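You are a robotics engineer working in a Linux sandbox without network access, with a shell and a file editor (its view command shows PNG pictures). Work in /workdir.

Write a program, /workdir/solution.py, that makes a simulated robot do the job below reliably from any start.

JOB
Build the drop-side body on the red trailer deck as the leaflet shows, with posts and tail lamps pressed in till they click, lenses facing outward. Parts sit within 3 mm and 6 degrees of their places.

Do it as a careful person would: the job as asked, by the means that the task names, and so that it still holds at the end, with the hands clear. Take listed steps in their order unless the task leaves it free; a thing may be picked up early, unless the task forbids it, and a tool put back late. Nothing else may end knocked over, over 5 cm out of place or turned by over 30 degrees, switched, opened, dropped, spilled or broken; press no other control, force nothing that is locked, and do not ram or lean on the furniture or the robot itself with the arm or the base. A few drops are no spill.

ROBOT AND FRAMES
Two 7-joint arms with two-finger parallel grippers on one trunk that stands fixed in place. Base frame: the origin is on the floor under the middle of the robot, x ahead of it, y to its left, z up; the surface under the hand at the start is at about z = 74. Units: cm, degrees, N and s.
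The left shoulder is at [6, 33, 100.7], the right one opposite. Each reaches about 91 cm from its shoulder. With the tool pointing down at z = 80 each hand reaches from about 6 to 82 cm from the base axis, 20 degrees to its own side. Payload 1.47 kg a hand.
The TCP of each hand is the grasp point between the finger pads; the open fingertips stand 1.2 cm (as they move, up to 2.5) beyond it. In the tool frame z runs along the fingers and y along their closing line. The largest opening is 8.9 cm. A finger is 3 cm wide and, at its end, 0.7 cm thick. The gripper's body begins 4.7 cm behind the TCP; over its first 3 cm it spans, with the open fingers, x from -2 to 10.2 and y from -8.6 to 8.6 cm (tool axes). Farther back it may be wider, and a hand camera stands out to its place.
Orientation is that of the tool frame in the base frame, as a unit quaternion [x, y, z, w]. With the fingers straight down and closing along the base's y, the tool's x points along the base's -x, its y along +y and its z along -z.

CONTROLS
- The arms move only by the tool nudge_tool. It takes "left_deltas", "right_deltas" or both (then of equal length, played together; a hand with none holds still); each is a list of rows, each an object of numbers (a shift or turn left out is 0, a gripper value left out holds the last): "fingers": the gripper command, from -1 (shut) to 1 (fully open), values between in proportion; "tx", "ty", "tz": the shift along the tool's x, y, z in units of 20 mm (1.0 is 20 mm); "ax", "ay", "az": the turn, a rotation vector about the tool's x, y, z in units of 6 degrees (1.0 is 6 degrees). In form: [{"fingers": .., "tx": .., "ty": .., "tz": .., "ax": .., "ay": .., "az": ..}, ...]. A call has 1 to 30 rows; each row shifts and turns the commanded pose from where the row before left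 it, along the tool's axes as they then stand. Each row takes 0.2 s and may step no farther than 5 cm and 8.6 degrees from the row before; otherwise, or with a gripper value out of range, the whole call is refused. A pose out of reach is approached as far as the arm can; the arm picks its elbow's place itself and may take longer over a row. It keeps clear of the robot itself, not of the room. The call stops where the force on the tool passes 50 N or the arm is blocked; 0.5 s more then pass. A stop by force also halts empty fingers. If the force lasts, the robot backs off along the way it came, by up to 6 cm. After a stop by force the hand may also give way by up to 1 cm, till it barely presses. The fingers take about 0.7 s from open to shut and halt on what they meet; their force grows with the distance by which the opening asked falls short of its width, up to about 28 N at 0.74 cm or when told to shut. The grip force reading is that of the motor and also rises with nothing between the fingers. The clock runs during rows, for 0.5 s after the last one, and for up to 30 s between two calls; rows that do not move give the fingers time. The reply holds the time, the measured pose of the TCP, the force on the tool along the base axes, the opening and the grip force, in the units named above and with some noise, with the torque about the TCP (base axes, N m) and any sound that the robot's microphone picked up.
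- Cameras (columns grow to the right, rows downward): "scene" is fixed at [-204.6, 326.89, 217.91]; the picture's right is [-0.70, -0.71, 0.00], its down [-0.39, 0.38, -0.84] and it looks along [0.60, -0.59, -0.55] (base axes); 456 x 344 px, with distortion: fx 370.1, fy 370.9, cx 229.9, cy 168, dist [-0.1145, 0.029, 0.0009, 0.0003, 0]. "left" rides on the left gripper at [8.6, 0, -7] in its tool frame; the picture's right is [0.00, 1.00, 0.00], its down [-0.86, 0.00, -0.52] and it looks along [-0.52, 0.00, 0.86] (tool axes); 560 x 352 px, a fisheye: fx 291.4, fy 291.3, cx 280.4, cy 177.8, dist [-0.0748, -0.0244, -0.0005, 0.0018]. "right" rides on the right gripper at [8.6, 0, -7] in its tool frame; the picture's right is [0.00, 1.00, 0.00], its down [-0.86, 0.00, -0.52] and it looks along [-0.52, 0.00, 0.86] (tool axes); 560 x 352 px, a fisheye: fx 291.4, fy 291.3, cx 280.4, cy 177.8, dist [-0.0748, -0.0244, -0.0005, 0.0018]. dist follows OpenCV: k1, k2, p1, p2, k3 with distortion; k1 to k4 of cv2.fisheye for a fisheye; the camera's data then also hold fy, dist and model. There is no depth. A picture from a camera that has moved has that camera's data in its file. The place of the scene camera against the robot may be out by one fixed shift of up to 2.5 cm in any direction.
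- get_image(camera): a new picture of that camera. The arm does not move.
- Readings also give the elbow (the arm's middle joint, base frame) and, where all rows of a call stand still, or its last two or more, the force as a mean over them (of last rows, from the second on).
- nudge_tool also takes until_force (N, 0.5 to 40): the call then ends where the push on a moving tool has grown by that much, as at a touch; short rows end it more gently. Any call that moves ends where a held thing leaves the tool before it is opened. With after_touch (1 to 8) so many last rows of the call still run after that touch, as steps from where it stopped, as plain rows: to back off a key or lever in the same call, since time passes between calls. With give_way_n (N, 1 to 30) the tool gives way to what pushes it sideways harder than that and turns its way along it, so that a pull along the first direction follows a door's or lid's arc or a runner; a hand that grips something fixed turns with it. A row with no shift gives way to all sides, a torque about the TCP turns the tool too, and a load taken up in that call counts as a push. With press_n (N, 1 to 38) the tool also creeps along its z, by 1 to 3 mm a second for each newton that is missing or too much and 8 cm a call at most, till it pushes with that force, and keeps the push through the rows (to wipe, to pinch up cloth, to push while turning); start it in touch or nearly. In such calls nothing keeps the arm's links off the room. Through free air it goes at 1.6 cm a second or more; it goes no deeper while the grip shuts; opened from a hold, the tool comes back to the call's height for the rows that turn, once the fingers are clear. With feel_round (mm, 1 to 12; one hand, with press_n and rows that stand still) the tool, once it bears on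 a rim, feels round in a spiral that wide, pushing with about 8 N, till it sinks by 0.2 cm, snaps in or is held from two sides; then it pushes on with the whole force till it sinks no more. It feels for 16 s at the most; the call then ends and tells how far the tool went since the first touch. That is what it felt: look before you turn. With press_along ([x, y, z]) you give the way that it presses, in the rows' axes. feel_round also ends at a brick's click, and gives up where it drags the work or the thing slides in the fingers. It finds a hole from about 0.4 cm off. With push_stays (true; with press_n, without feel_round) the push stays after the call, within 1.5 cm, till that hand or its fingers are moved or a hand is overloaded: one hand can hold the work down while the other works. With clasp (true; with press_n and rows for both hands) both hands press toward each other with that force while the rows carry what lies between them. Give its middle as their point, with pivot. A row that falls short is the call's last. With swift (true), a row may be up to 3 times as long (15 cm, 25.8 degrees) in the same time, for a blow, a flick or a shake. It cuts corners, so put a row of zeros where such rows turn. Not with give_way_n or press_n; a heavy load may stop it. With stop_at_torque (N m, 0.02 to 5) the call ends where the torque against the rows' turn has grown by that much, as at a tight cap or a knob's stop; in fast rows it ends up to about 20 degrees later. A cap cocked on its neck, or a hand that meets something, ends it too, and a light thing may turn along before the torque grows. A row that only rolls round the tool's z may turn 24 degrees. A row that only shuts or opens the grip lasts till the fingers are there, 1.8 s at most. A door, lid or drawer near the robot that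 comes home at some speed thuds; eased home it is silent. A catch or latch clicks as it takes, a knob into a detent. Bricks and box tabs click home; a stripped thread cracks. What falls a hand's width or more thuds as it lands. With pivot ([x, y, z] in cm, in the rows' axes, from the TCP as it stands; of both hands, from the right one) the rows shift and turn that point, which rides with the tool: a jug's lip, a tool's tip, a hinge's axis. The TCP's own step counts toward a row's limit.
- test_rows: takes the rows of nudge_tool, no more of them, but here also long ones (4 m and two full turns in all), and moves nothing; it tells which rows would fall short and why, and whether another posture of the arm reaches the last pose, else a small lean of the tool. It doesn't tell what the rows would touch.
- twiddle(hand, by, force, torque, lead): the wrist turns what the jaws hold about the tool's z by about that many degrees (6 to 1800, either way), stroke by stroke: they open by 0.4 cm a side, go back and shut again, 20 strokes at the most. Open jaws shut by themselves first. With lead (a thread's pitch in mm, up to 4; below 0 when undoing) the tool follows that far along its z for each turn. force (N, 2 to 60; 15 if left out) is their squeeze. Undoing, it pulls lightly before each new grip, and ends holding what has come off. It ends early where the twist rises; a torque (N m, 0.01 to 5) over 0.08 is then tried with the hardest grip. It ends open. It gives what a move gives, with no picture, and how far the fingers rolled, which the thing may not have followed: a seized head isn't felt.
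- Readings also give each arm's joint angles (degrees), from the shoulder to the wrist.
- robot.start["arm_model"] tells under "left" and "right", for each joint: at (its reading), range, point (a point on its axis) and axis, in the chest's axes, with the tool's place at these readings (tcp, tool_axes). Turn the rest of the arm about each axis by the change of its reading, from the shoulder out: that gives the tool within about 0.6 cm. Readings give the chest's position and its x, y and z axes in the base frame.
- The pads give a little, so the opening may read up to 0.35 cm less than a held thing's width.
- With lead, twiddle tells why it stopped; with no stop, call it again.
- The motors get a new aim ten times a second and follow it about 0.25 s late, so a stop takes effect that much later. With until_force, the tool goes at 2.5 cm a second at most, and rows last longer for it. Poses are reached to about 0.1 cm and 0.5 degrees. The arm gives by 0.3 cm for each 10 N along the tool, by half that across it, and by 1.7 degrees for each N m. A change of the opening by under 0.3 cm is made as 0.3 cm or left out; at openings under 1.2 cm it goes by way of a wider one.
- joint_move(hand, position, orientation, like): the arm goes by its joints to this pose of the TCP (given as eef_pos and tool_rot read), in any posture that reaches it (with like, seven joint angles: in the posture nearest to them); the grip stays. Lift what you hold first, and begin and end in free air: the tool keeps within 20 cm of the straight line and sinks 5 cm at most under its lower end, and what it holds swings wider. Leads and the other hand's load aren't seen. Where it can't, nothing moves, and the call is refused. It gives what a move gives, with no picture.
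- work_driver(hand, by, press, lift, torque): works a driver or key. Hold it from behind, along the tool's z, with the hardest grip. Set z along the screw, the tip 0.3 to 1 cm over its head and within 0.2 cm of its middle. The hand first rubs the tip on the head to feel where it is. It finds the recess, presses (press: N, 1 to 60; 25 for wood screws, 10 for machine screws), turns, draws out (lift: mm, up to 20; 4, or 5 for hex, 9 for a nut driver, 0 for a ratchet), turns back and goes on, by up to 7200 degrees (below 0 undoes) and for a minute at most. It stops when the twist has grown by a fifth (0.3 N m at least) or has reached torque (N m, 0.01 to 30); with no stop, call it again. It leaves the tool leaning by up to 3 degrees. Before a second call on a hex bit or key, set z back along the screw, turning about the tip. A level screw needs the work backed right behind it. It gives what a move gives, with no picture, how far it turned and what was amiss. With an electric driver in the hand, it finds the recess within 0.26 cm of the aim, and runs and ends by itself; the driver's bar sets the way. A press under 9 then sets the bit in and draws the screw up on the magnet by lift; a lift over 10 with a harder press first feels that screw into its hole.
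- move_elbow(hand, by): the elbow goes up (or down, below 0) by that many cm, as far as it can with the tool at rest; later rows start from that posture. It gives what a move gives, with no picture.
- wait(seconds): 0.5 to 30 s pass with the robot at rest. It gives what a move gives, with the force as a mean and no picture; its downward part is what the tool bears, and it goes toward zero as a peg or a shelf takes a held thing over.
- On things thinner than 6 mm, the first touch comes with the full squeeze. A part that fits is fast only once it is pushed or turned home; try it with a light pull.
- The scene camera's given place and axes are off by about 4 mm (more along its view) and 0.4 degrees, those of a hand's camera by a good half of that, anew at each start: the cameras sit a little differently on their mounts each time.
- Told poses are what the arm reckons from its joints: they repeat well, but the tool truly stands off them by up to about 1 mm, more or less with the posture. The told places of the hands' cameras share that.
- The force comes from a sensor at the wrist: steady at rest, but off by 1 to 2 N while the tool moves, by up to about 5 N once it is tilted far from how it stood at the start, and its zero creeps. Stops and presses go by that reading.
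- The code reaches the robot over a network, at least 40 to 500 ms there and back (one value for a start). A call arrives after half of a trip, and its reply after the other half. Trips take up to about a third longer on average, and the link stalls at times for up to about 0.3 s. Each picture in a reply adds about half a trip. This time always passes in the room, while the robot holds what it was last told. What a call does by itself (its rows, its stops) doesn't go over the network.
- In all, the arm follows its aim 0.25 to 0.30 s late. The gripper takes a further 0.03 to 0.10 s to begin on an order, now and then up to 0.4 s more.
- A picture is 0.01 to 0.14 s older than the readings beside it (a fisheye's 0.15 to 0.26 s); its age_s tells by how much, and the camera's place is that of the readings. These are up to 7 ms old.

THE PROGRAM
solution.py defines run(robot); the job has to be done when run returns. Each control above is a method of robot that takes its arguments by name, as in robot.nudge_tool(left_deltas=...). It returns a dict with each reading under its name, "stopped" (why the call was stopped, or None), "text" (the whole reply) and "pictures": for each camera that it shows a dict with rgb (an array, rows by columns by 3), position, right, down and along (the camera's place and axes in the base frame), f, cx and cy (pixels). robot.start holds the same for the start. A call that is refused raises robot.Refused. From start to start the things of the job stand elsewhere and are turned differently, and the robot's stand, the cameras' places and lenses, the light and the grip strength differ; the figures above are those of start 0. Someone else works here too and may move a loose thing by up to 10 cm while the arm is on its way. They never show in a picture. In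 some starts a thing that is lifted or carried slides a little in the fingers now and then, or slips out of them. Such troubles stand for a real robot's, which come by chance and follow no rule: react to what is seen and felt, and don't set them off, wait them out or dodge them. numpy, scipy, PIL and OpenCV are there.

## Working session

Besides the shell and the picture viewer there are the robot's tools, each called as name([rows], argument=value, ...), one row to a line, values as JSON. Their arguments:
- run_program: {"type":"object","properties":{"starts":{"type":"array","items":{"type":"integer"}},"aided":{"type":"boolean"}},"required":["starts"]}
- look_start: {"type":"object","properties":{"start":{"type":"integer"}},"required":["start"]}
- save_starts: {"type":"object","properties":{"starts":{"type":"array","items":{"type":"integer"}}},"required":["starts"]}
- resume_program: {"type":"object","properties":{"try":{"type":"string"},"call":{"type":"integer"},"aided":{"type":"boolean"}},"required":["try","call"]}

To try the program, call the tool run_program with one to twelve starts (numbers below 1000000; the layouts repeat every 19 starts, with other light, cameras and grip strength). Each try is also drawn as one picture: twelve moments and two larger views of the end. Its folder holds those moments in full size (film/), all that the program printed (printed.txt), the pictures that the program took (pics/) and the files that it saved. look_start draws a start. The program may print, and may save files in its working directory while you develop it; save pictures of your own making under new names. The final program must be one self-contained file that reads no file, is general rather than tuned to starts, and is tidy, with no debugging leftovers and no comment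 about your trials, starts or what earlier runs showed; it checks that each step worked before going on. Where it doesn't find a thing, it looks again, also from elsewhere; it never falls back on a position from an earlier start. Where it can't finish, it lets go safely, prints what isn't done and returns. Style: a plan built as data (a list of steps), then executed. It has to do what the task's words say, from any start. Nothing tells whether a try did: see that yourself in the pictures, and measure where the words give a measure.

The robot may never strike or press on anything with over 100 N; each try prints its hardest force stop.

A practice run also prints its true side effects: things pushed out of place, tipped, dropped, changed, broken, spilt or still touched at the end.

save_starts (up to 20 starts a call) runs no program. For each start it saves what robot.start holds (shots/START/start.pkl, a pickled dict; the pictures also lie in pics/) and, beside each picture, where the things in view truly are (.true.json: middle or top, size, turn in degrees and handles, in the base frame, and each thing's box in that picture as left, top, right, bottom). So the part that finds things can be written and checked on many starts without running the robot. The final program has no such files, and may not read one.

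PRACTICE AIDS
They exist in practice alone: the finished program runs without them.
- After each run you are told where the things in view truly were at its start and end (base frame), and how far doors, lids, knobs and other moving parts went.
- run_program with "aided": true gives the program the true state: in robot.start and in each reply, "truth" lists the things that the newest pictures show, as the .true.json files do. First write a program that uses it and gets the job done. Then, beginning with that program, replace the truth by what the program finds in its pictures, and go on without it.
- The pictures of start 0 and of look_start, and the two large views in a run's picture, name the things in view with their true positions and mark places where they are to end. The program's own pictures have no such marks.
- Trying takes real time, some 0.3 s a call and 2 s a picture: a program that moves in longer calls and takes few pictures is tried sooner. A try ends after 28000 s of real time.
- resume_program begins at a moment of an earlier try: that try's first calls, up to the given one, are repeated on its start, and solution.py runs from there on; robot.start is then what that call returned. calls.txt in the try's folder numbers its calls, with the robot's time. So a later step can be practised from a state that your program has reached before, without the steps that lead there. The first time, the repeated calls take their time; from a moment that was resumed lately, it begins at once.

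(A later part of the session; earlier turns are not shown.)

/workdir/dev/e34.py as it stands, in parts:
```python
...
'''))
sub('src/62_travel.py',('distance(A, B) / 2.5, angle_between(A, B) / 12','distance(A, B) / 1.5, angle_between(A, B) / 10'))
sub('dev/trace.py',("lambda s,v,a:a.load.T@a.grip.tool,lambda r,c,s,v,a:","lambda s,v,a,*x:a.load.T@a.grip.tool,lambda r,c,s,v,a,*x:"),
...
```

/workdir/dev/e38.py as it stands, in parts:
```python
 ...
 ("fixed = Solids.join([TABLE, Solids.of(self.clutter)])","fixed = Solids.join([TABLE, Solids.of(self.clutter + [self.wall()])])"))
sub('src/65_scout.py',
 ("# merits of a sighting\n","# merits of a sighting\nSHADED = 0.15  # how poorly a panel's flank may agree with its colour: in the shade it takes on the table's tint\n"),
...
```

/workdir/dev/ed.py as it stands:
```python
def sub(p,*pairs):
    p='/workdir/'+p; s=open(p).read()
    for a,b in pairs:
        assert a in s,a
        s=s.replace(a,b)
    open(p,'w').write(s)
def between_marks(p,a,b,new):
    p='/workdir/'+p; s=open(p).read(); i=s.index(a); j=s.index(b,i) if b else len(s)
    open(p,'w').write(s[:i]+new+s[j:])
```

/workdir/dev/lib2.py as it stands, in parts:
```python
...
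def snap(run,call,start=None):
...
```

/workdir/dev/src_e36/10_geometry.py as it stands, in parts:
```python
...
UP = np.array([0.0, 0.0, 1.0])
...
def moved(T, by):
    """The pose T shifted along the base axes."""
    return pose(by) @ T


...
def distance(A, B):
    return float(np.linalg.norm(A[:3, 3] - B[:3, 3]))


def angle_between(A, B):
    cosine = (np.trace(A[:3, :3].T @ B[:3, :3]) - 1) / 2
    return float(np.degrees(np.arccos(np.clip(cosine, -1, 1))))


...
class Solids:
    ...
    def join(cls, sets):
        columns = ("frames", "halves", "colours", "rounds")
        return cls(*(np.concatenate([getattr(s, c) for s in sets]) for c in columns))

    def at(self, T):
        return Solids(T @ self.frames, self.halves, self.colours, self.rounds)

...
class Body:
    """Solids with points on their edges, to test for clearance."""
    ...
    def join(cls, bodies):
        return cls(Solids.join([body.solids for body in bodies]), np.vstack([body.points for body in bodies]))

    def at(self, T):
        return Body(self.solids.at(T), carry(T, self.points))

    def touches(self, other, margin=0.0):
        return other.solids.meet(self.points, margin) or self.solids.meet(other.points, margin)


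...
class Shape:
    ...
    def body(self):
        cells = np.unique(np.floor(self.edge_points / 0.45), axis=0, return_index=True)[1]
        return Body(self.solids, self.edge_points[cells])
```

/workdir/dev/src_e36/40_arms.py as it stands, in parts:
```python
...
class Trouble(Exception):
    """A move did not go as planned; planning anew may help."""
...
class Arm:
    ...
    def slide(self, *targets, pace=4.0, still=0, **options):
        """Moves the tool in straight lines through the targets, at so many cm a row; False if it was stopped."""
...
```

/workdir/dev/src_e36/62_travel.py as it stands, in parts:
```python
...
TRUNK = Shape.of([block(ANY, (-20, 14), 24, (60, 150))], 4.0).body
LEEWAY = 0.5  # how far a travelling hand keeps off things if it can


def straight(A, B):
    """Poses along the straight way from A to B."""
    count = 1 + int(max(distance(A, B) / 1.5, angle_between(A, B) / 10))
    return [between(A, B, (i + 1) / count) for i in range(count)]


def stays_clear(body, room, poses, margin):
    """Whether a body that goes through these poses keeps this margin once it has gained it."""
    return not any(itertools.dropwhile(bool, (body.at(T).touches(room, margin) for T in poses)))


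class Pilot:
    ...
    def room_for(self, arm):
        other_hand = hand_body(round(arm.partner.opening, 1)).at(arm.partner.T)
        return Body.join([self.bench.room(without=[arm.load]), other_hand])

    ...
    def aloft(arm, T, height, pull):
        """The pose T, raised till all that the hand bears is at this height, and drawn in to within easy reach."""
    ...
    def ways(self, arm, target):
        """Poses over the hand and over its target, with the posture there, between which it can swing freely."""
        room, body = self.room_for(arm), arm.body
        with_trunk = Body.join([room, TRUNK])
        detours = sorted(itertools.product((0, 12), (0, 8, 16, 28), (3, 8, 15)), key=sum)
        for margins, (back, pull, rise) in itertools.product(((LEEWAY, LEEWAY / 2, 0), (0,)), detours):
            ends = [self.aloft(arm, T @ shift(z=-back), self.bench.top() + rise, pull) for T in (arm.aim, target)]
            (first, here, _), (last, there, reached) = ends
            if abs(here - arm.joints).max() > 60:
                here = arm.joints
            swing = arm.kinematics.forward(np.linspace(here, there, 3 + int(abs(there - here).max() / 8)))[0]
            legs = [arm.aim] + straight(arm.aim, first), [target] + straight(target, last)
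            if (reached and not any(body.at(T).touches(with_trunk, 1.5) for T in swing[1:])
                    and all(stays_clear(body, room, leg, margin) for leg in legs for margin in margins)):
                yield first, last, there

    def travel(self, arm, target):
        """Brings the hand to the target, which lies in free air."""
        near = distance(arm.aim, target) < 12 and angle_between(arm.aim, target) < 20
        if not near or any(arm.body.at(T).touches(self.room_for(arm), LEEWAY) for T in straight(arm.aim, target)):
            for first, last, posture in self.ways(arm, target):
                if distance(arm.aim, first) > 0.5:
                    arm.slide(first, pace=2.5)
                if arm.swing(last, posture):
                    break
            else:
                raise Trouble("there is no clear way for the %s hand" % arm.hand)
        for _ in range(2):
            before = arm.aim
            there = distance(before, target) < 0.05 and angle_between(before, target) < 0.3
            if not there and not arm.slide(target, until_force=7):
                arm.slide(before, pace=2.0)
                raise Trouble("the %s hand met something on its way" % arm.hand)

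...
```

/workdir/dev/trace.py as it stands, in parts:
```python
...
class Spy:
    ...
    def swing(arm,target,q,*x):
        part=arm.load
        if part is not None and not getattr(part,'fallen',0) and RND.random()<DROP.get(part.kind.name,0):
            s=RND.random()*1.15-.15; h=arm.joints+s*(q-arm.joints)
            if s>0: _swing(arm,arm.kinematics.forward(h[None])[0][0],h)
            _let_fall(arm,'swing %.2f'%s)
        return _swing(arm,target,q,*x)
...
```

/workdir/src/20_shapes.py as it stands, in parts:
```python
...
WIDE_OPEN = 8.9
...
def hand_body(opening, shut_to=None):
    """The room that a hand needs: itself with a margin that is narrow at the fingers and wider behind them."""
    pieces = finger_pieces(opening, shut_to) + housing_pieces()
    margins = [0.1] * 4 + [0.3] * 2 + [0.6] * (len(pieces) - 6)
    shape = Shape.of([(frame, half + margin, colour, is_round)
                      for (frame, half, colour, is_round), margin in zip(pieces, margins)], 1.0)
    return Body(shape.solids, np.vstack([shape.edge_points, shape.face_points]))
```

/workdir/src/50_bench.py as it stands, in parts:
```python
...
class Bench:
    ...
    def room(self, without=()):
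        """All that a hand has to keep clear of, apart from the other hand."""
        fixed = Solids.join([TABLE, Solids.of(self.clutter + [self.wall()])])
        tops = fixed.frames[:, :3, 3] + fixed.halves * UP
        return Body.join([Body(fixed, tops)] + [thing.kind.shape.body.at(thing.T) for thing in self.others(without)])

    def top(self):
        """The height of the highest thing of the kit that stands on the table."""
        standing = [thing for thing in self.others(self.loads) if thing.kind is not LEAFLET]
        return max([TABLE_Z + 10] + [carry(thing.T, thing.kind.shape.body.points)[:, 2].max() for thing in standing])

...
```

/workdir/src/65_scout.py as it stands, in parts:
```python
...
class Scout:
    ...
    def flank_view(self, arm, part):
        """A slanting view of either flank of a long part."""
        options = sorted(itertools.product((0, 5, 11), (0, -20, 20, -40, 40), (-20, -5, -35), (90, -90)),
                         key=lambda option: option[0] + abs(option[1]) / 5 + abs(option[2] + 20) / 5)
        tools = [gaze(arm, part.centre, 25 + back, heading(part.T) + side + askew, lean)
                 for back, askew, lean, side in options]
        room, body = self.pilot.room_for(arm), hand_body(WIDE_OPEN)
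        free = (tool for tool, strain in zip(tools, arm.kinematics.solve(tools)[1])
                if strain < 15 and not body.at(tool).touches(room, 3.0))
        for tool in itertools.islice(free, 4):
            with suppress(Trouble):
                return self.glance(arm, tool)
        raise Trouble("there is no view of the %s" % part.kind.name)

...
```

```bash
cd /workdir; for d in runs/04[0-6]_start* runs/03[5-9]_start*; do n=$(grep -c "no clear way" $d/log.txt 2>/dev/null); [ "$n" != "0" ] && echo $d $n; done; ls runs | wc -l; cd dev; python - <<'E'
from lib2 import *
B=snap('046_start123',262); print(B.bench.arms[0].kinematics.limits)
E
tail -20 ../runs/046_start123/printed.txt; df -h /workdir | tail -1
```

```text
runs/040_start98 1
runs/041_start87 1
runs/043_start112 2
runs/043_start113 2
runs/044_start117 7
runs/044_start120 4
runs/044_start121 20
runs/045_start116 1
runs/046_start123 13
runs/035_start17 1
runs/036_start17 1
runs/038_start83 1
runs/039_start87 1
162
[[-175.  175.]
 [-116.  118.]
 [-175.  175.]
 [  -3.  181.]
 [-175.  175.]
 [ -95.  178.]
 [-175.  175.]]
Trying again: there is no clear way for the left hand
Trying again: there is no clear way for the left hand
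Trying again: there is no clear way for the left hand
Trying again: there is no clear way for the left hand
Trying again: there is no clear way for the left hand
Trying again: there is no clear way for the left hand
Trying again: there is no clear way for the left hand
Trying again: there is no clear way for the left hand
Trying again: there is no clear way for the left hand
Trying again: there is no clear way for the left hand
Trying again: there is no clear way for the left hand
Trying again: there is no clear way for the left hand
Stopped: there is no clear way for the left hand.
Not done: 2 x side panel.
Not done: 1 x tailgate.
Not done: 1 x headboard.
Not done: 3 x roof bow.
Not done: 1 x ridge pole.
/dev/vda        252G   20G   62G  25% /
```

```bash
cd /workdir; for d in 044_start121 044_start117 044_start120 045_start116 043_start112; do echo "=== $d"; grep -n -B3 -A2 "no clear way" runs/$d/log.txt | cut -c1-150 | head -40; done
```

```text
=== 044_start121
1683-   #975 look l 248
1684-  fit deck [-0.01 -0.06 0.02 0.01 0.01 -0.03] 0.74 556
1685-  fit load [0.00 0.00 0.04 -0.00 -0.02 -0.02] 0.00 0
1686:  TROUBLE there is no clear way for the right hand
1687-   #976 t2144 r swing [54.81 -25.37 97.41] e [-0.02 -0.06 -0.03] 0.2 F [-1. -0.  4.] w8.89  
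1688-   #977 look r 249
--
1745-   #1008 look l 257
1746-  fit deck [-0.05 -0.07 0.03 0.02 0.01 -0.26] 0.82 474
1747-  fit load [0.01 -0.00 0.03 -0.00 -0.30 -0.04] 0.00 0
1748:  TROUBLE there is no clear way for the right hand
1749-   #1009 t2235 r swing [55.13 -24.80 97.43] e [0.04 0.04 -0.01] 0.2 F [-0.  0.  3.] w8.89  
1750-   #1010 look r 258
--
1814-   #1045 look l 267
1815-  fit deck [-0.05 0.03 -0.00 0.01 0.00 -0.00] 0.81 510
1816-  fit load [0.00 -0.00 0.04 -0.01 -0.08 -0.03] 0.00 0
1817:  TROUBLE there is no clear way for the right hand
1818-   #1046 t2333 r swing [39.12 -26.14 97.40] e [-0.08 -0.05 0.02] 0.3 F [-1. -0.  4.] w8.89  
1819-   #1047 look r 268
--
1882-   #1081 look l 277
1883-  fit deck [-0.00 -0.18 0.03 0.02 0.02 -0.00] 0.80 517
1884-  fit load [-0.00 -0.00 0.02 0.00 -0.00 -0.01] 0.00 0
1885:  TROUBLE there is no clear way for the right hand
1886-   #1082 t2404 r swing [54.90 -25.02 97.36] e [0.05 0.01 -0.03] 0.1 F [-1.  0.  3.] w8.89  
1887-   #1083 look r 278
--
1950-   #1117 look l 287
1951-  fit deck [0.02 -0.01 0.04 0.03 0.00 0.10] 0.83 456
1952-  fit load [0.01 -0.00 0.04 -0.00 -0.24 -0.05] 0.00 0
1953:  TROUBLE there is no clear way for the right hand
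1954-   #1118 t2477 r swing [38.95 -26.27 97.37] e [0.06 -0.00 0.01] 0.2 F [-0.  0.  4.] w8.89  
1955-   #1119 look r 288
--
2017-   #1152 look l 297
2018-  fit deck [0.28 0.18 0.03 0.02 -0.02 0.23] 0.81 608
2019-  fit load [-0.01 -0.00 0.07 -0.00 -0.17 -0.00] 0.00 0
2020:  TROUBLE there is no clear way for the right hand
2021-   #1153 t2571 r swing [38.85 -26.17 97.42] e [0.03 0.03 0.03] 0.2 F [-0.  0.  4.] w8.89  
=== 044_start117
442-   #295 look r 054
443-  fit deck [-0.01 0.00 -0.01 0.02 0.00 0.09] 0.86 532
444-  fit load [0.00 0.00 0.05 0.00 0.08 0.02] 0.00 0
445:  TROUBLE there is no clear way for the left hand
446-   #296 t659 l slide [44.08 21.98 120.03] e [0.08 -0.02 0.03] 0.3 F [ 0. -0.  0.] w8.87  
447-   #297 t662 l swing [36.02 11.23 114.23] e [0.01 -0.05 -0.03] 0.2 F [ 0. -0. -0.] w8.87  
--
651-   #403 look l 078
652-  fit deck [0.01 0.03 0.01 0.00 -0.01 -0.14] 0.84 552
653-  fit load [-0.01 0.00 0.05 0.01 -0.06 0.02] 0.00 0
654:  TROUBLE there is no clear way for the right hand
655-   #404 t903 r swing [50.51 3.41 103.43] e [0.00 0.01 0.01] 0.1 F [ 0.  0. -1.] w8.87  
656-   #405 look r 079
--
767-   #460 look l 094
768-  fit deck [0.01 0.03 0.04 -0.01 -0.03 -0.11] 0.84 568
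769-  fit load [-0.01 0.00 -0.04 0.00 0.14 0.03] 0.00 0
770:  TROUBLE there is no clear way for the right hand
771-   #461 t1018 r swing [50.42 3.37 103.43] e [-0.06 0.05 -0.05] 0.2 F [-0.  0. -1.] w8.87  
772-   #462 look r 095
--
825-   #488 look l 102
826-  fit deck [0.00 0.03 0.02 -0.00 -0.02 -0.08] 0.77 617
827-  fit load [-0.01 0.00 -0.03 0.00 0.15 -0.00] 0.00 0
828:  TROUBLE there is no clear way for the right hand
829-   #489 t1078 r swing [50.40 3.44 103.45] e [-0.04 0.01 0.04] 0.2 F [ 0. -0. -0.] w8.87  
830-   #490 look r 103
--
884-   #517 look l 110
885-  fit deck [-0.03 0.03 -0.00 -0.01 -0.00 -0.07] 0.84 479
886-  fit load [-0.00 0.00 0.00 0.00 0.15 0.03] 0.00 0
887:  TROUBLE there is no clear way for the right hand
888-   #518 t1155 r swing [50.52 3.56 103.34] e [-0.01 0.03 -0.05] 0.1 F [-0. -0. -1.] w8.87  
889-   #519 look r 111
--
942-   #545 look l 118
943-  fit deck [-0.01 -0.02 0.03 -0.00 -0.02 -0.07] 0.83 545
944-  fit load [-0.01 -0.00 0.03 -0.01 0.02 0.03] 0.00 0
945:  TROUBLE there is no clear way for the right hand
946-   #546 t1213 r swing [50.33 3.50 103.39] e [-0.07 0.03 0.02] 0.3 F [ 0.  0. -0.] w8.87  
=== 044_start120
785-   #483 look r 108
786-  fit deck [-0.01 -0.08 -0.01 0.01 -0.05 -0.18] 0.82 470
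787-  fit side panel [-0.02 -0.02 0.03 0.28 0.24 0.20] 0.69 99
788:  TROUBLE there is no clear way for the right hand
789-== resume at 483
790-SEAT side panel left lean 0 at [57.56 7.17 78.60] real 813
791:  TROUBLE there is no clear way for the right hand
792-== resume at 483
793-SEAT side panel left lean 0 at [57.56 7.17 78.60] real 813
794:  TROUBLE there is no clear way for the right hand
795-REST side panel left lean 1 at [41.01 -0.03 74.08] real 814
796:  TROUBLE there is no clear way for the right hand
797-   #484 t1032 l slide u3 [57.15 2.66 83.85] e [0.00 -0.06 9.85] 0.3 F [-0.  0.  1.] w0.56 stopped in row 16 (left): UF 
798-   #485 t1034 l fing2.2 [57.15 2.66 83.84] e [0.00 -0.06 -0.02] 0.4 F [ 0. -0.  0.] w2.21  
=== 045_start116
103-  fit deck [-0.09 -0.05 -0.01 0.01 0.01 0.27] 0.78 524
104-  fit load [-0.00 0.00 0.04 0.00 0.18 0.04] 0.00 0
105-   #641 t1368 r fing8.9 [27.03 -39.99 108.02] e [0.03 0.01 0.02] 0.2 F [0. 0. 0.] w8.88  
106:  TROUBLE there is no clear way for the right hand
107-   #642 t1371 r swing [44.65 0.38 99.72] e [-0.04 0.09 -0.05] 0.1 F [-1. -0.  1.] w8.88  
108-   #643 look r 015
=== 043_start112
409-   #273 look l 052
410-  fit deck [0.11 -0.27 0.11 -0.09 0.02 -0.07] 0.92 446
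411-  fit load [0.05 -0.00 0.29 0.31 -1.88 0.12] 0.00 0
412:  TROUBLE there is no clear way for the right hand
413-   #274 t609 r swing [52.93 -27.90 96.68] e [0.10 -0.00 0.04] 0.1 F [-0. -0. -0.] w8.89  
414-   #275 look r 053
--
427-   #284 look l 054
428-  fit deck [-0.05 0.11 -0.00 0.00 -0.01 0.00] 0.84 496
429-  fit load [-0.00 -0.03 1.06 0.16 0.07 -0.22] 0.00 0
430:  TROUBLE there is no clear way for the right hand
431-   #285 t649 r swing [53.14 -28.03 96.02] e [0.01 0.06 -0.02] 0.4 F [-0. -0. -0.] w8.89  
432-   #286 look r 055
```

```bash
cd /workdir; sed -n 755,812p runs/044_start120/log.txt | cut -c1-170; cat runs/044_start120/printed.txt | tail -22; ls runs/044_start120/s_04*
```

```text
  fit fire extinguisher [-0.02 0.01 0.00 -0.01 -0.02 -0.00] 0.90 10
  inspect fire extinguisher 0.90 10 [-0.02 0.01 0.00 -0.01 -0.02 -0.00]
== resume at 464
TAKE side panel left lean 1 at [57.75 7.14 78.68] real 787
   #465 t993 l fing2.2 [61.24 19.58 96.27] e [0.02 -0.01 0.02] 0.2 F [ 0. -0.  0.] w2.24  
   #466 t995 l swing [55.07 2.73 91.92] e [-0.05 -0.04 0.00] 0.2 F [0. 0. 0.] w2.24  
   #467 look l 106
  fit deck [-0.03 -0.01 -0.03 0.01 0.02 0.27] 0.80 498
  fit side panel [-0.00 -0.07 -0.00 0.19 0.01 -0.32] 0.77 66
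   #468 t1000 l slide u7 [57.07 2.75 83.84] e [-0.03 0.03 -0.04] 0.3 F [ 0. -0.  0.] w2.24  
   #469 t1001 l fing0.0 [57.07 2.72 83.87] e [-0.03 -0.00 -0.01] 0.2 F [ 0. -0.  0.] w0.56  
   #470 t1005 l slide u9 [57.10 2.76 90.86] e [-0.00 0.04 -0.02] 0.2 F [ 0. -0. -0.] w0.56  
SEAT side panel left lean 0 at [57.61 7.19 78.63] real 796
   #471 t1006 l slide u7 [57.15 2.75 90.76] e [0.00 0.03 -0.05] 0.4 F [ 0. -0. -0.] w0.56  
   #472 look l 107
  fit deck [-0.03 -0.01 0.01 0.01 -0.01 -0.16] 0.89 434
  fit load [-0.00 -0.00 -0.00 -0.00 0.04 -0.01] 0.00 0
   #473 t1008 r slide [27.05 -39.89 120.00] e [0.05 0.11 0.00] 0.3 F [ 0.  0. -1.] w8.88  
   REFUSED right it found no way there; nothing moved
   #475 t1010 r swing [43.82 -23.72 115.55] e [-0.04 -0.08 0.03] 0.2 F [ 0.  0. -1.] w8.88  
   REFUSED right it found no way there; nothing moved
   #477 t1012 r swing [45.43 -8.13 111.90] e [-0.04 -0.08 -0.07] 0.2 F [-0.  0. -0.] w8.88  
   REFUSED right it found no way there; nothing moved
   #478 t1012 r SWINGFAIL [45.43 -8.13 111.90] e [6.52 -17.39 4.84] 46.8 F [-0.  0. -0.] w8.88  
   #478 t1012 r SWINGFAIL [45.43 -8.13 111.90] e [6.52 -17.39 4.84] 46.8 F [-0.  0. -0.] w8.88  
   #478 t1012 r SWINGFAIL [45.43 -8.13 111.90] e [6.52 -17.39 4.84] 46.8 F [-0.  0. -0.] w8.88  
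   #479 t1014 r slide [44.05 -21.97 111.97] e [0.05 0.03 -0.00] 0.2 F [-0.  0. -0.] w8.88  
   #480 t1017 r swing [44.91 -7.34 97.27] e [0.07 0.04 0.04] 0.1 F [ 0.  0. -0.] w8.88  
   #481 t1024 r slide u7 [45.74 8.24 97.29] e [-0.02 -0.35 0.06] 0.2 F [ 0.  0. -0.] w8.88  
   #482 t1026 r slide u7 [45.74 8.52 97.23] e [-0.02 -0.07 -0.00] 0.1 F [ 0.  0. -0.] w8.88  
   #483 look r 108
  fit deck [-0.01 -0.08 -0.01 0.01 -0.05 -0.18] 0.82 470
  fit side panel [-0.02 -0.02 0.03 0.28 0.24 0.20] 0.69 99
  TROUBLE there is no clear way for the right hand
== resume at 483
SEAT side panel left lean 0 at [57.56 7.17 78.60] real 813
  TROUBLE there is no clear way for the right hand
== resume at 483
SEAT side panel left lean 0 at [57.56 7.17 78.60] real 813
  TROUBLE there is no clear way for the right hand
REST side panel left lean 1 at [41.01 -0.03 74.08] real 814
  TROUBLE there is no clear way for the right hand
   #484 t1032 l slide u3 [57.15 2.66 83.85] e [0.00 -0.06 9.85] 0.3 F [-0.  0.  1.] w0.56 stopped in row 16 (left): UF 
   #485 t1034 l fing2.2 [57.15 2.66 83.84] e [0.00 -0.06 -0.02] 0.4 F [ 0. -0.  0.] w2.21  
   #486 t1035 l slide [55.14 2.77 91.82] e [0.01 0.03 -0.04] 0.3 F [ 0. -0.  0.] w2.21  
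   #487 t1037 l slide [55.12 2.73 102.49] e [-0.01 -0.01 -0.06] 0.3 F [ 0. -0. -0.] w2.21  
   #488 t1039 l swing [26.96 40.00 108.00] e [-0.04 0.00 0.00] 0.2 F [0. 0. 0.] w2.21  
   #489 t1043 r swing [27.02 -40.05 108.01] e [0.02 -0.05 0.01] 0.4 F [-0.  0. -0.] w8.88  
END real 824 cpu 88 mem 313
Trying again: the side panel is not in its place
Trying again: the side panel was not in its place
Trying again: the side panel is not in its place
Trying again: the side panel is not in its place
Trying again: the side panel is not in its place
Trying again: the side panel was not in its place
Trying again: the side panel is not in its place
Trying again: the side panel is not in its place
Trying again: the side panel is not in its place
Trying again: there is no clear way for the right hand
Trying again: there is no clear way for the right hand
Trying again: there is no clear way for the right hand
Stopped: there is no clear way for the right hand.
Not done: 4 x side panel.
Not done: 1 x tailgate.
Not done: 1 x headboard.
Not done: 3 x roof bow.
Not done: 1 x ridge pole.
runs/044_start120/s_0402.pkl
runs/044_start120/s_0424.pkl
runs/044_start120/s_0432.pkl
runs/044_start120/s_0456.pkl
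runs/044_start120/s_0464.pkl
runs/044_start120/s_0483.pkl
```

```bash
cd /workdir; cp -r src dev/src_e38; PYTHONPATH=dev python - <<'E'
from ed import sub
sub('src/62_travel.py',
('''    def travel(self, arm, target):
        """Brings the hand to the target, which lies in free air."""
        near = distance(arm.aim, target) < 12 and angle_between(arm.aim, target) < 20
        if not near or any(arm.body.at(T).touches(self.room_for(arm), LEEWAY) for T in straight(arm.aim, target)):
            for first, last, posture in self.ways(arm, target):
                if distance(arm.aim, first) > 0.5:
                    arm.slide(first, pace=2.5)
                if arm.swing(last, posture):
                    break
            else:
                raise Trouble("there is no clear way for the %s hand" % arm.hand)
''','''    def cross(self, arm, target):
        """Swings the hand to a pose over the target; False if there is no way."""
        for first, last, posture in self.ways(arm, target):
            if distance(arm.aim, first) > 0.5:
                arm.slide(first, pace=2.5)
            if arm.swing(last, posture):
                return True
        return False

    def come_out(self, arm):
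        """Draws the hand from a cramped pose up and into easy reach; False if it is in the open or has no room to."""
        for rise in (3, 8, 15) if distance(arm.aim, arm.berth) > 1 else ():
            raised = moved(arm.aim, UP * (self.aloft(arm, arm.aim, self.bench.top() + rise, 0)[0] - arm.aim)[2, 3])
            out = self.aloft(arm, raised, 0, np.inf)[0]
            way = [arm.aim] + straight(arm.aim, raised) + straight(raised, out)
            if distance(arm.aim, out) > 3 and stays_clear(arm.body, self.room_for(arm), way, 0):
                return arm.slide(raised, out, pace=2.5, until_force=7)
        return False

    def travel(self, arm, target):
        """Brings the hand to the target, which lies in free air."""
        near = distance(arm.aim, target) < 12 and angle_between(arm.aim, target) < 20
        if not near or any(arm.body.at(T).touches(self.room_for(arm), LEEWAY) for T in straight(arm.aim, target)):
            if not (self.cross(arm, target) or self.come_out(arm) and self.cross(arm, target)):
                raise Trouble("there is no clear way for the %s hand" % arm.hand)
'''))
sub('src/65_scout.py',
('''        room, body = self.pilot.room_for(arm), hand_body(WIDE_OPEN)
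''','''        room, body = Body.join([self.pilot.room_for(arm), TRUNK]), hand_body(WIDE_OPEN)
'''))
E
grep -n "def unit" -A5 src/10_geometry.py; grep -n "def moved" -A6 src/10_geometry.py; cat build.sh; grep -c REFUSED runs/046_start123/log.txt
cd dev; cat > y81.py <<'E'
from lib2 import *
for run,call,i in (('046_start123',262,0),('044_start120',483,1)):
    B=snap(run,call); b=B.bench; arm=b.arms[i]; P=B.pilot
    arm.slide=lambda *t,**k:print('slide',[x[:3,3] for x in t]) or True
    print(arm.aim[:3,3],P.come_out(arm))
E
OMP_NUM_THREADS=1 python y81.py
```

```text
81:def unit(v):
82-    return v / (np.linalg.norm(v, axis=-1, keepdims=True) + 1e-12)
83-
84-
85-def distance(A, B):
86-    return float(np.linalg.norm(A[:3, 3] - B[:3, 3]))
76:def moved(T, by):
77-    """The pose T shifted along the base axes."""
78-    return pose(by) @ T
79-
80-
81-def unit(v):
82-    return v / (np.linalg.norm(v, axis=-1, keepdims=True) + 1e-12)
#!/bin/bash
# build.sh [extra dev files...]
cd /workdir; cat src/*.py "$@" > solution.py; python -m py_compile solution.py && wc -l solution.py
2
slide [array([ 23.83, -10.7 ,  93.02]), array([44.  , 22.  , 93.02])]
[ 23.83 -10.7   93.02] True
slide [array([45.76,  8.59, 97.23]), array([ 44.  , -22.  ,  97.23])]
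[45.76  8.59 97.23] True
```

```bash
cd /workdir; PYTHONPATH=dev python - <<'E'
from ed import sub
sub('src/62_travel.py',
('''        """Draws the hand from a cramped pose up and into easy reach; False if it is in the open or has no room to."""
        for rise in (3, 8, 15) if distance(arm.aim, arm.berth) > 1 else ():
            raised = moved(arm.aim, UP * (self.aloft(arm, arm.aim, self.bench.top() + rise, 0)[0] - arm.aim)[2, 3])
            out = self.aloft(arm, raised, 0, np.inf)[0]
            way''','''        """Draws the hand from a cramped pose up and into easy reach; False if it is in the open or has no room."""
        for rise in RISES if distance(arm.aim, arm.berth) > 1 else ():
            out = self.aloft(arm, arm.aim, self.bench.top() + rise, max(PULLS))[0]
            raised = moved(arm.aim, UP * (out - arm.aim)[2, 3])
            way'''),
('''LEEWAY = 0.5  # how far a travelling hand keeps off things if it can
''','''LEEWAY = 0.5  # how far a travelling hand keeps off things if it can
RISES, PULLS = (3, 8, 15), (0, 8, 16, 28)  # how far it may go over the kit, and toward the middle of its reach
'''),
('itertools.product((0, 12), (0, 8, 16, 28), (3, 8, 15))','itertools.product((0, 12), PULLS, RISES)'))
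E
cd dev; OMP_NUM_THREADS=1 python y81.py; cd ..; ls dev/*.txt; echo /workdir/runs/046_start123/s_0262.pkl > dev/resume.txt; ./build.sh dev/trace.py; tail -3 runs/046_start123/calls.txt
```

```text
slide [array([ 23.83, -10.7 ,  93.02]), array([38.53, 13.13, 93.02])]
[ 23.83 -10.7   93.02] True
slide [array([45.76,  8.59, 97.23]), array([ 44.15, -19.36,  97.23])]
[45.76  8.59 97.23] True
dev/resume.txt
2849 solution.py
258 623.7 s nudge_tool
259 624.0 s get_image
260 626.6 s nudge_tool
```

resume_program(try="046_start123", call=260)

```text
start 123: the program ran to its end; ended at 1115 s after 201 calls; force stops 0; side effects: none; picture: runs/047_start123/film.png
truly, at the start (base frame, cm): trailer deck middle [42.4, -16.0, 76.3], turned -132.0 degrees; side panel middle [63.6, 19.1, 77.1], turned -92.0 degrees; side panel middle [66.9, 19.0, 77.1], turned -92.0 degrees; side panel middle [70.2, 18.9, 77.1], turned -92.0 degrees; side panel middle [73.5, 18.8, 77.1], turned -92.0 degrees; striped tailgate middle [76.8, 18.7, 77.1], turned -92.0 degrees; headboard middle [80.1, 18.6, 78.2], turned -92.0 degrees; roof bow middle [48.1, -50.0, 79.0], turned -121.0 degrees; roof bow middle [51.6, -52.1, 79.0], turned -121.0 degrees; roof bow middle [55.0, -54.2, 79.0], turned -121.0 degrees; ridge pole middle [73.8, -24.4, 77.4], turned -99.0 degrees; model toolbox middle [78.2, 0.7, 75.5], turned -59.0 degrees; model fire extinguisher middle [60.7, 32.8, 76.1], turned -48.0 degrees; body post middle [72.1, -48.8, 78.5], turned -122.0 degrees; body post middle [76.1, -51.3, 78.5], turned -122.0 degrees; body post middle [69.5, -52.9, 78.5], turned -122.0 degrees
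truly, at the end (base frame, cm): trailer deck middle [42.3, -15.9, 76.3], turned -131.0 degrees; side panel middle [41.3, -5.0, 80.9], turned -131.0 degrees; side panel middle [30.7, -17.0, 80.9], turned 49.0 degrees; side panel middle [53.3, -15.5, 80.9], turned -131.0 degrees; side panel middle [42.7, -27.6, 80.9], turned -131.0 degrees; striped tailgate middle [31.5, -28.3, 80.9], turned -42.0 degrees; headboard middle [52.6, -4.3, 82.0], turned 139.0 degrees; roof bow middle [52.6, -4.3, 87.8], turned 139.0 degrees; roof bow middle [41.9, -16.3, 87.8], turned -41.0 degrees; roof bow middle [31.4, -28.4, 87.8], turned -41.0 degrees; ridge pole middle [42.0, -16.3, 91.2], turned 48.0 degrees; model toolbox middle [53.3, 0.4, 79.3], turned 48.0 degrees; model fire extinguisher middle [58.6, -4.2, 79.9], turned 121.0 degrees; body post middle [48.0, -21.6, 81.1], turned 49.0 degrees; body post middle [25.4, -23.0, 81.1], turned 49.0 degrees; body post middle [58.6, -9.5, 81.1], turned -42.0 degrees
```

```bash
cd /workdir; cat runs/047_start123/printed.txt; head -24 runs/047_start123/log.txt | cut -c1-160; grep -n "misfit\|TROUBLE\|REFUSED\|SWINGFAIL" runs/047_start123/log.txt | cut -c1-150
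```

```text
== resume at 262
TAKE side panel left lean 0 at [70.22 18.99 74.76] real 781
   #263 t666 l slide u7 [38.50 13.21 93.00] e [-0.03 0.08 -0.02] 0.1 F [-1.  0.  0.] w2.16  
   #264 t669 l swing [68.25 19.02 90.40] e [0.03 0.03 0.01] 0.2 F [-1.  0.  0.] w2.16  
   #265 t670 l slide u7 [68.17 19.00 87.91] e [-0.05 0.01 -0.05] 0.1 F [-1.  0.  0.] w2.16  
   #266 look l 001
  fit panel comb [0.05 0.00 -0.01 0.01 -0.01 0.03] 0.78 539
  fit side panel [-0.01 0.00 -0.00 0.24 0.02 0.02] 0.77 83
   #267 t675 l slide u7 [70.25 19.01 79.94] e [-0.00 0.02 -0.00] 0.3 F [-1.  1.  1.] w2.16  
   #268 t676 l fing0.0 [70.23 19.01 79.94] e [-0.02 0.02 -0.00] 0.2 F [-1.  0.  1.] w0.58  
   #269 t678 l slide u9 [70.21 19.01 82.90] e [-0.04 0.02 -0.04] 0.2 F [-1.  1.  0.] w0.58  
SEAT side panel left lean 0 at [53.35 -15.60 78.58] real 805
   #270 t680 l slide [70.25 18.95 93.01] e [-0.00 -0.04 0.01] 0.2 F [-1.  1. -0.] w0.58  
   #271 t683 l swing [53.53 -15.40 92.97] e [0.17 0.20 -0.02] 0.1 F [-1.  1.  0.] w0.58  
   #272 t685 l slide u7 [53.34 -15.58 90.76] e [-0.02 0.02 -0.01] 0.1 F [-0.  1.  0.] w0.58  
   #273 look l 002
  fit deck [0.04 0.13 -0.01 -0.01 -0.01 0.35] 0.85 574
  fit load [-0.00 -0.00 -0.00 -0.00 -0.22 0.00] 0.00 0
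   #274 t687 l slide [53.41 -15.51 90.22] e [0.01 -0.05 -0.04] 0.3 F [-1.  0.  0.] w0.58  
   #275 t693 l slide u5 [53.39 -15.51 83.73] e [-0.01 -0.05 0.57] 0.2 F [-2. -1.  1.] w0.58 stopped in row 24 (left): UF 
  inserted True [-0.01 -0.05 -0.03]
   #276 t694 l fing2.2 [53.44 -15.44 83.72] e [0.04 0.02 -0.02] 0.2 F [-1.  1.  0.] w2.20  
   #277 t696 l slide [51.38 -15.41 91.65] e [0.00 0.08 -0.09] 0.2 F [-0.  0.  1.] w2.20  
   #278 t698 l fing8.9 [51.40 -15.43 91.68] e [0.02 0.06 -0.06] 0.2 F [-0.  0.  1.] w8.89  
29:  misfit 0.01 0.1
58:  misfit 0.08 1.3
118:  misfit 0.12 1.2
162:  misfit 0.10 0.4
201:  misfit 0.08 0.6
227:  misfit 0.02 0.5
254:  misfit 0.08 0.6
292:  misfit 0.03 0.3
327:  misfit 0.04 0.1
```

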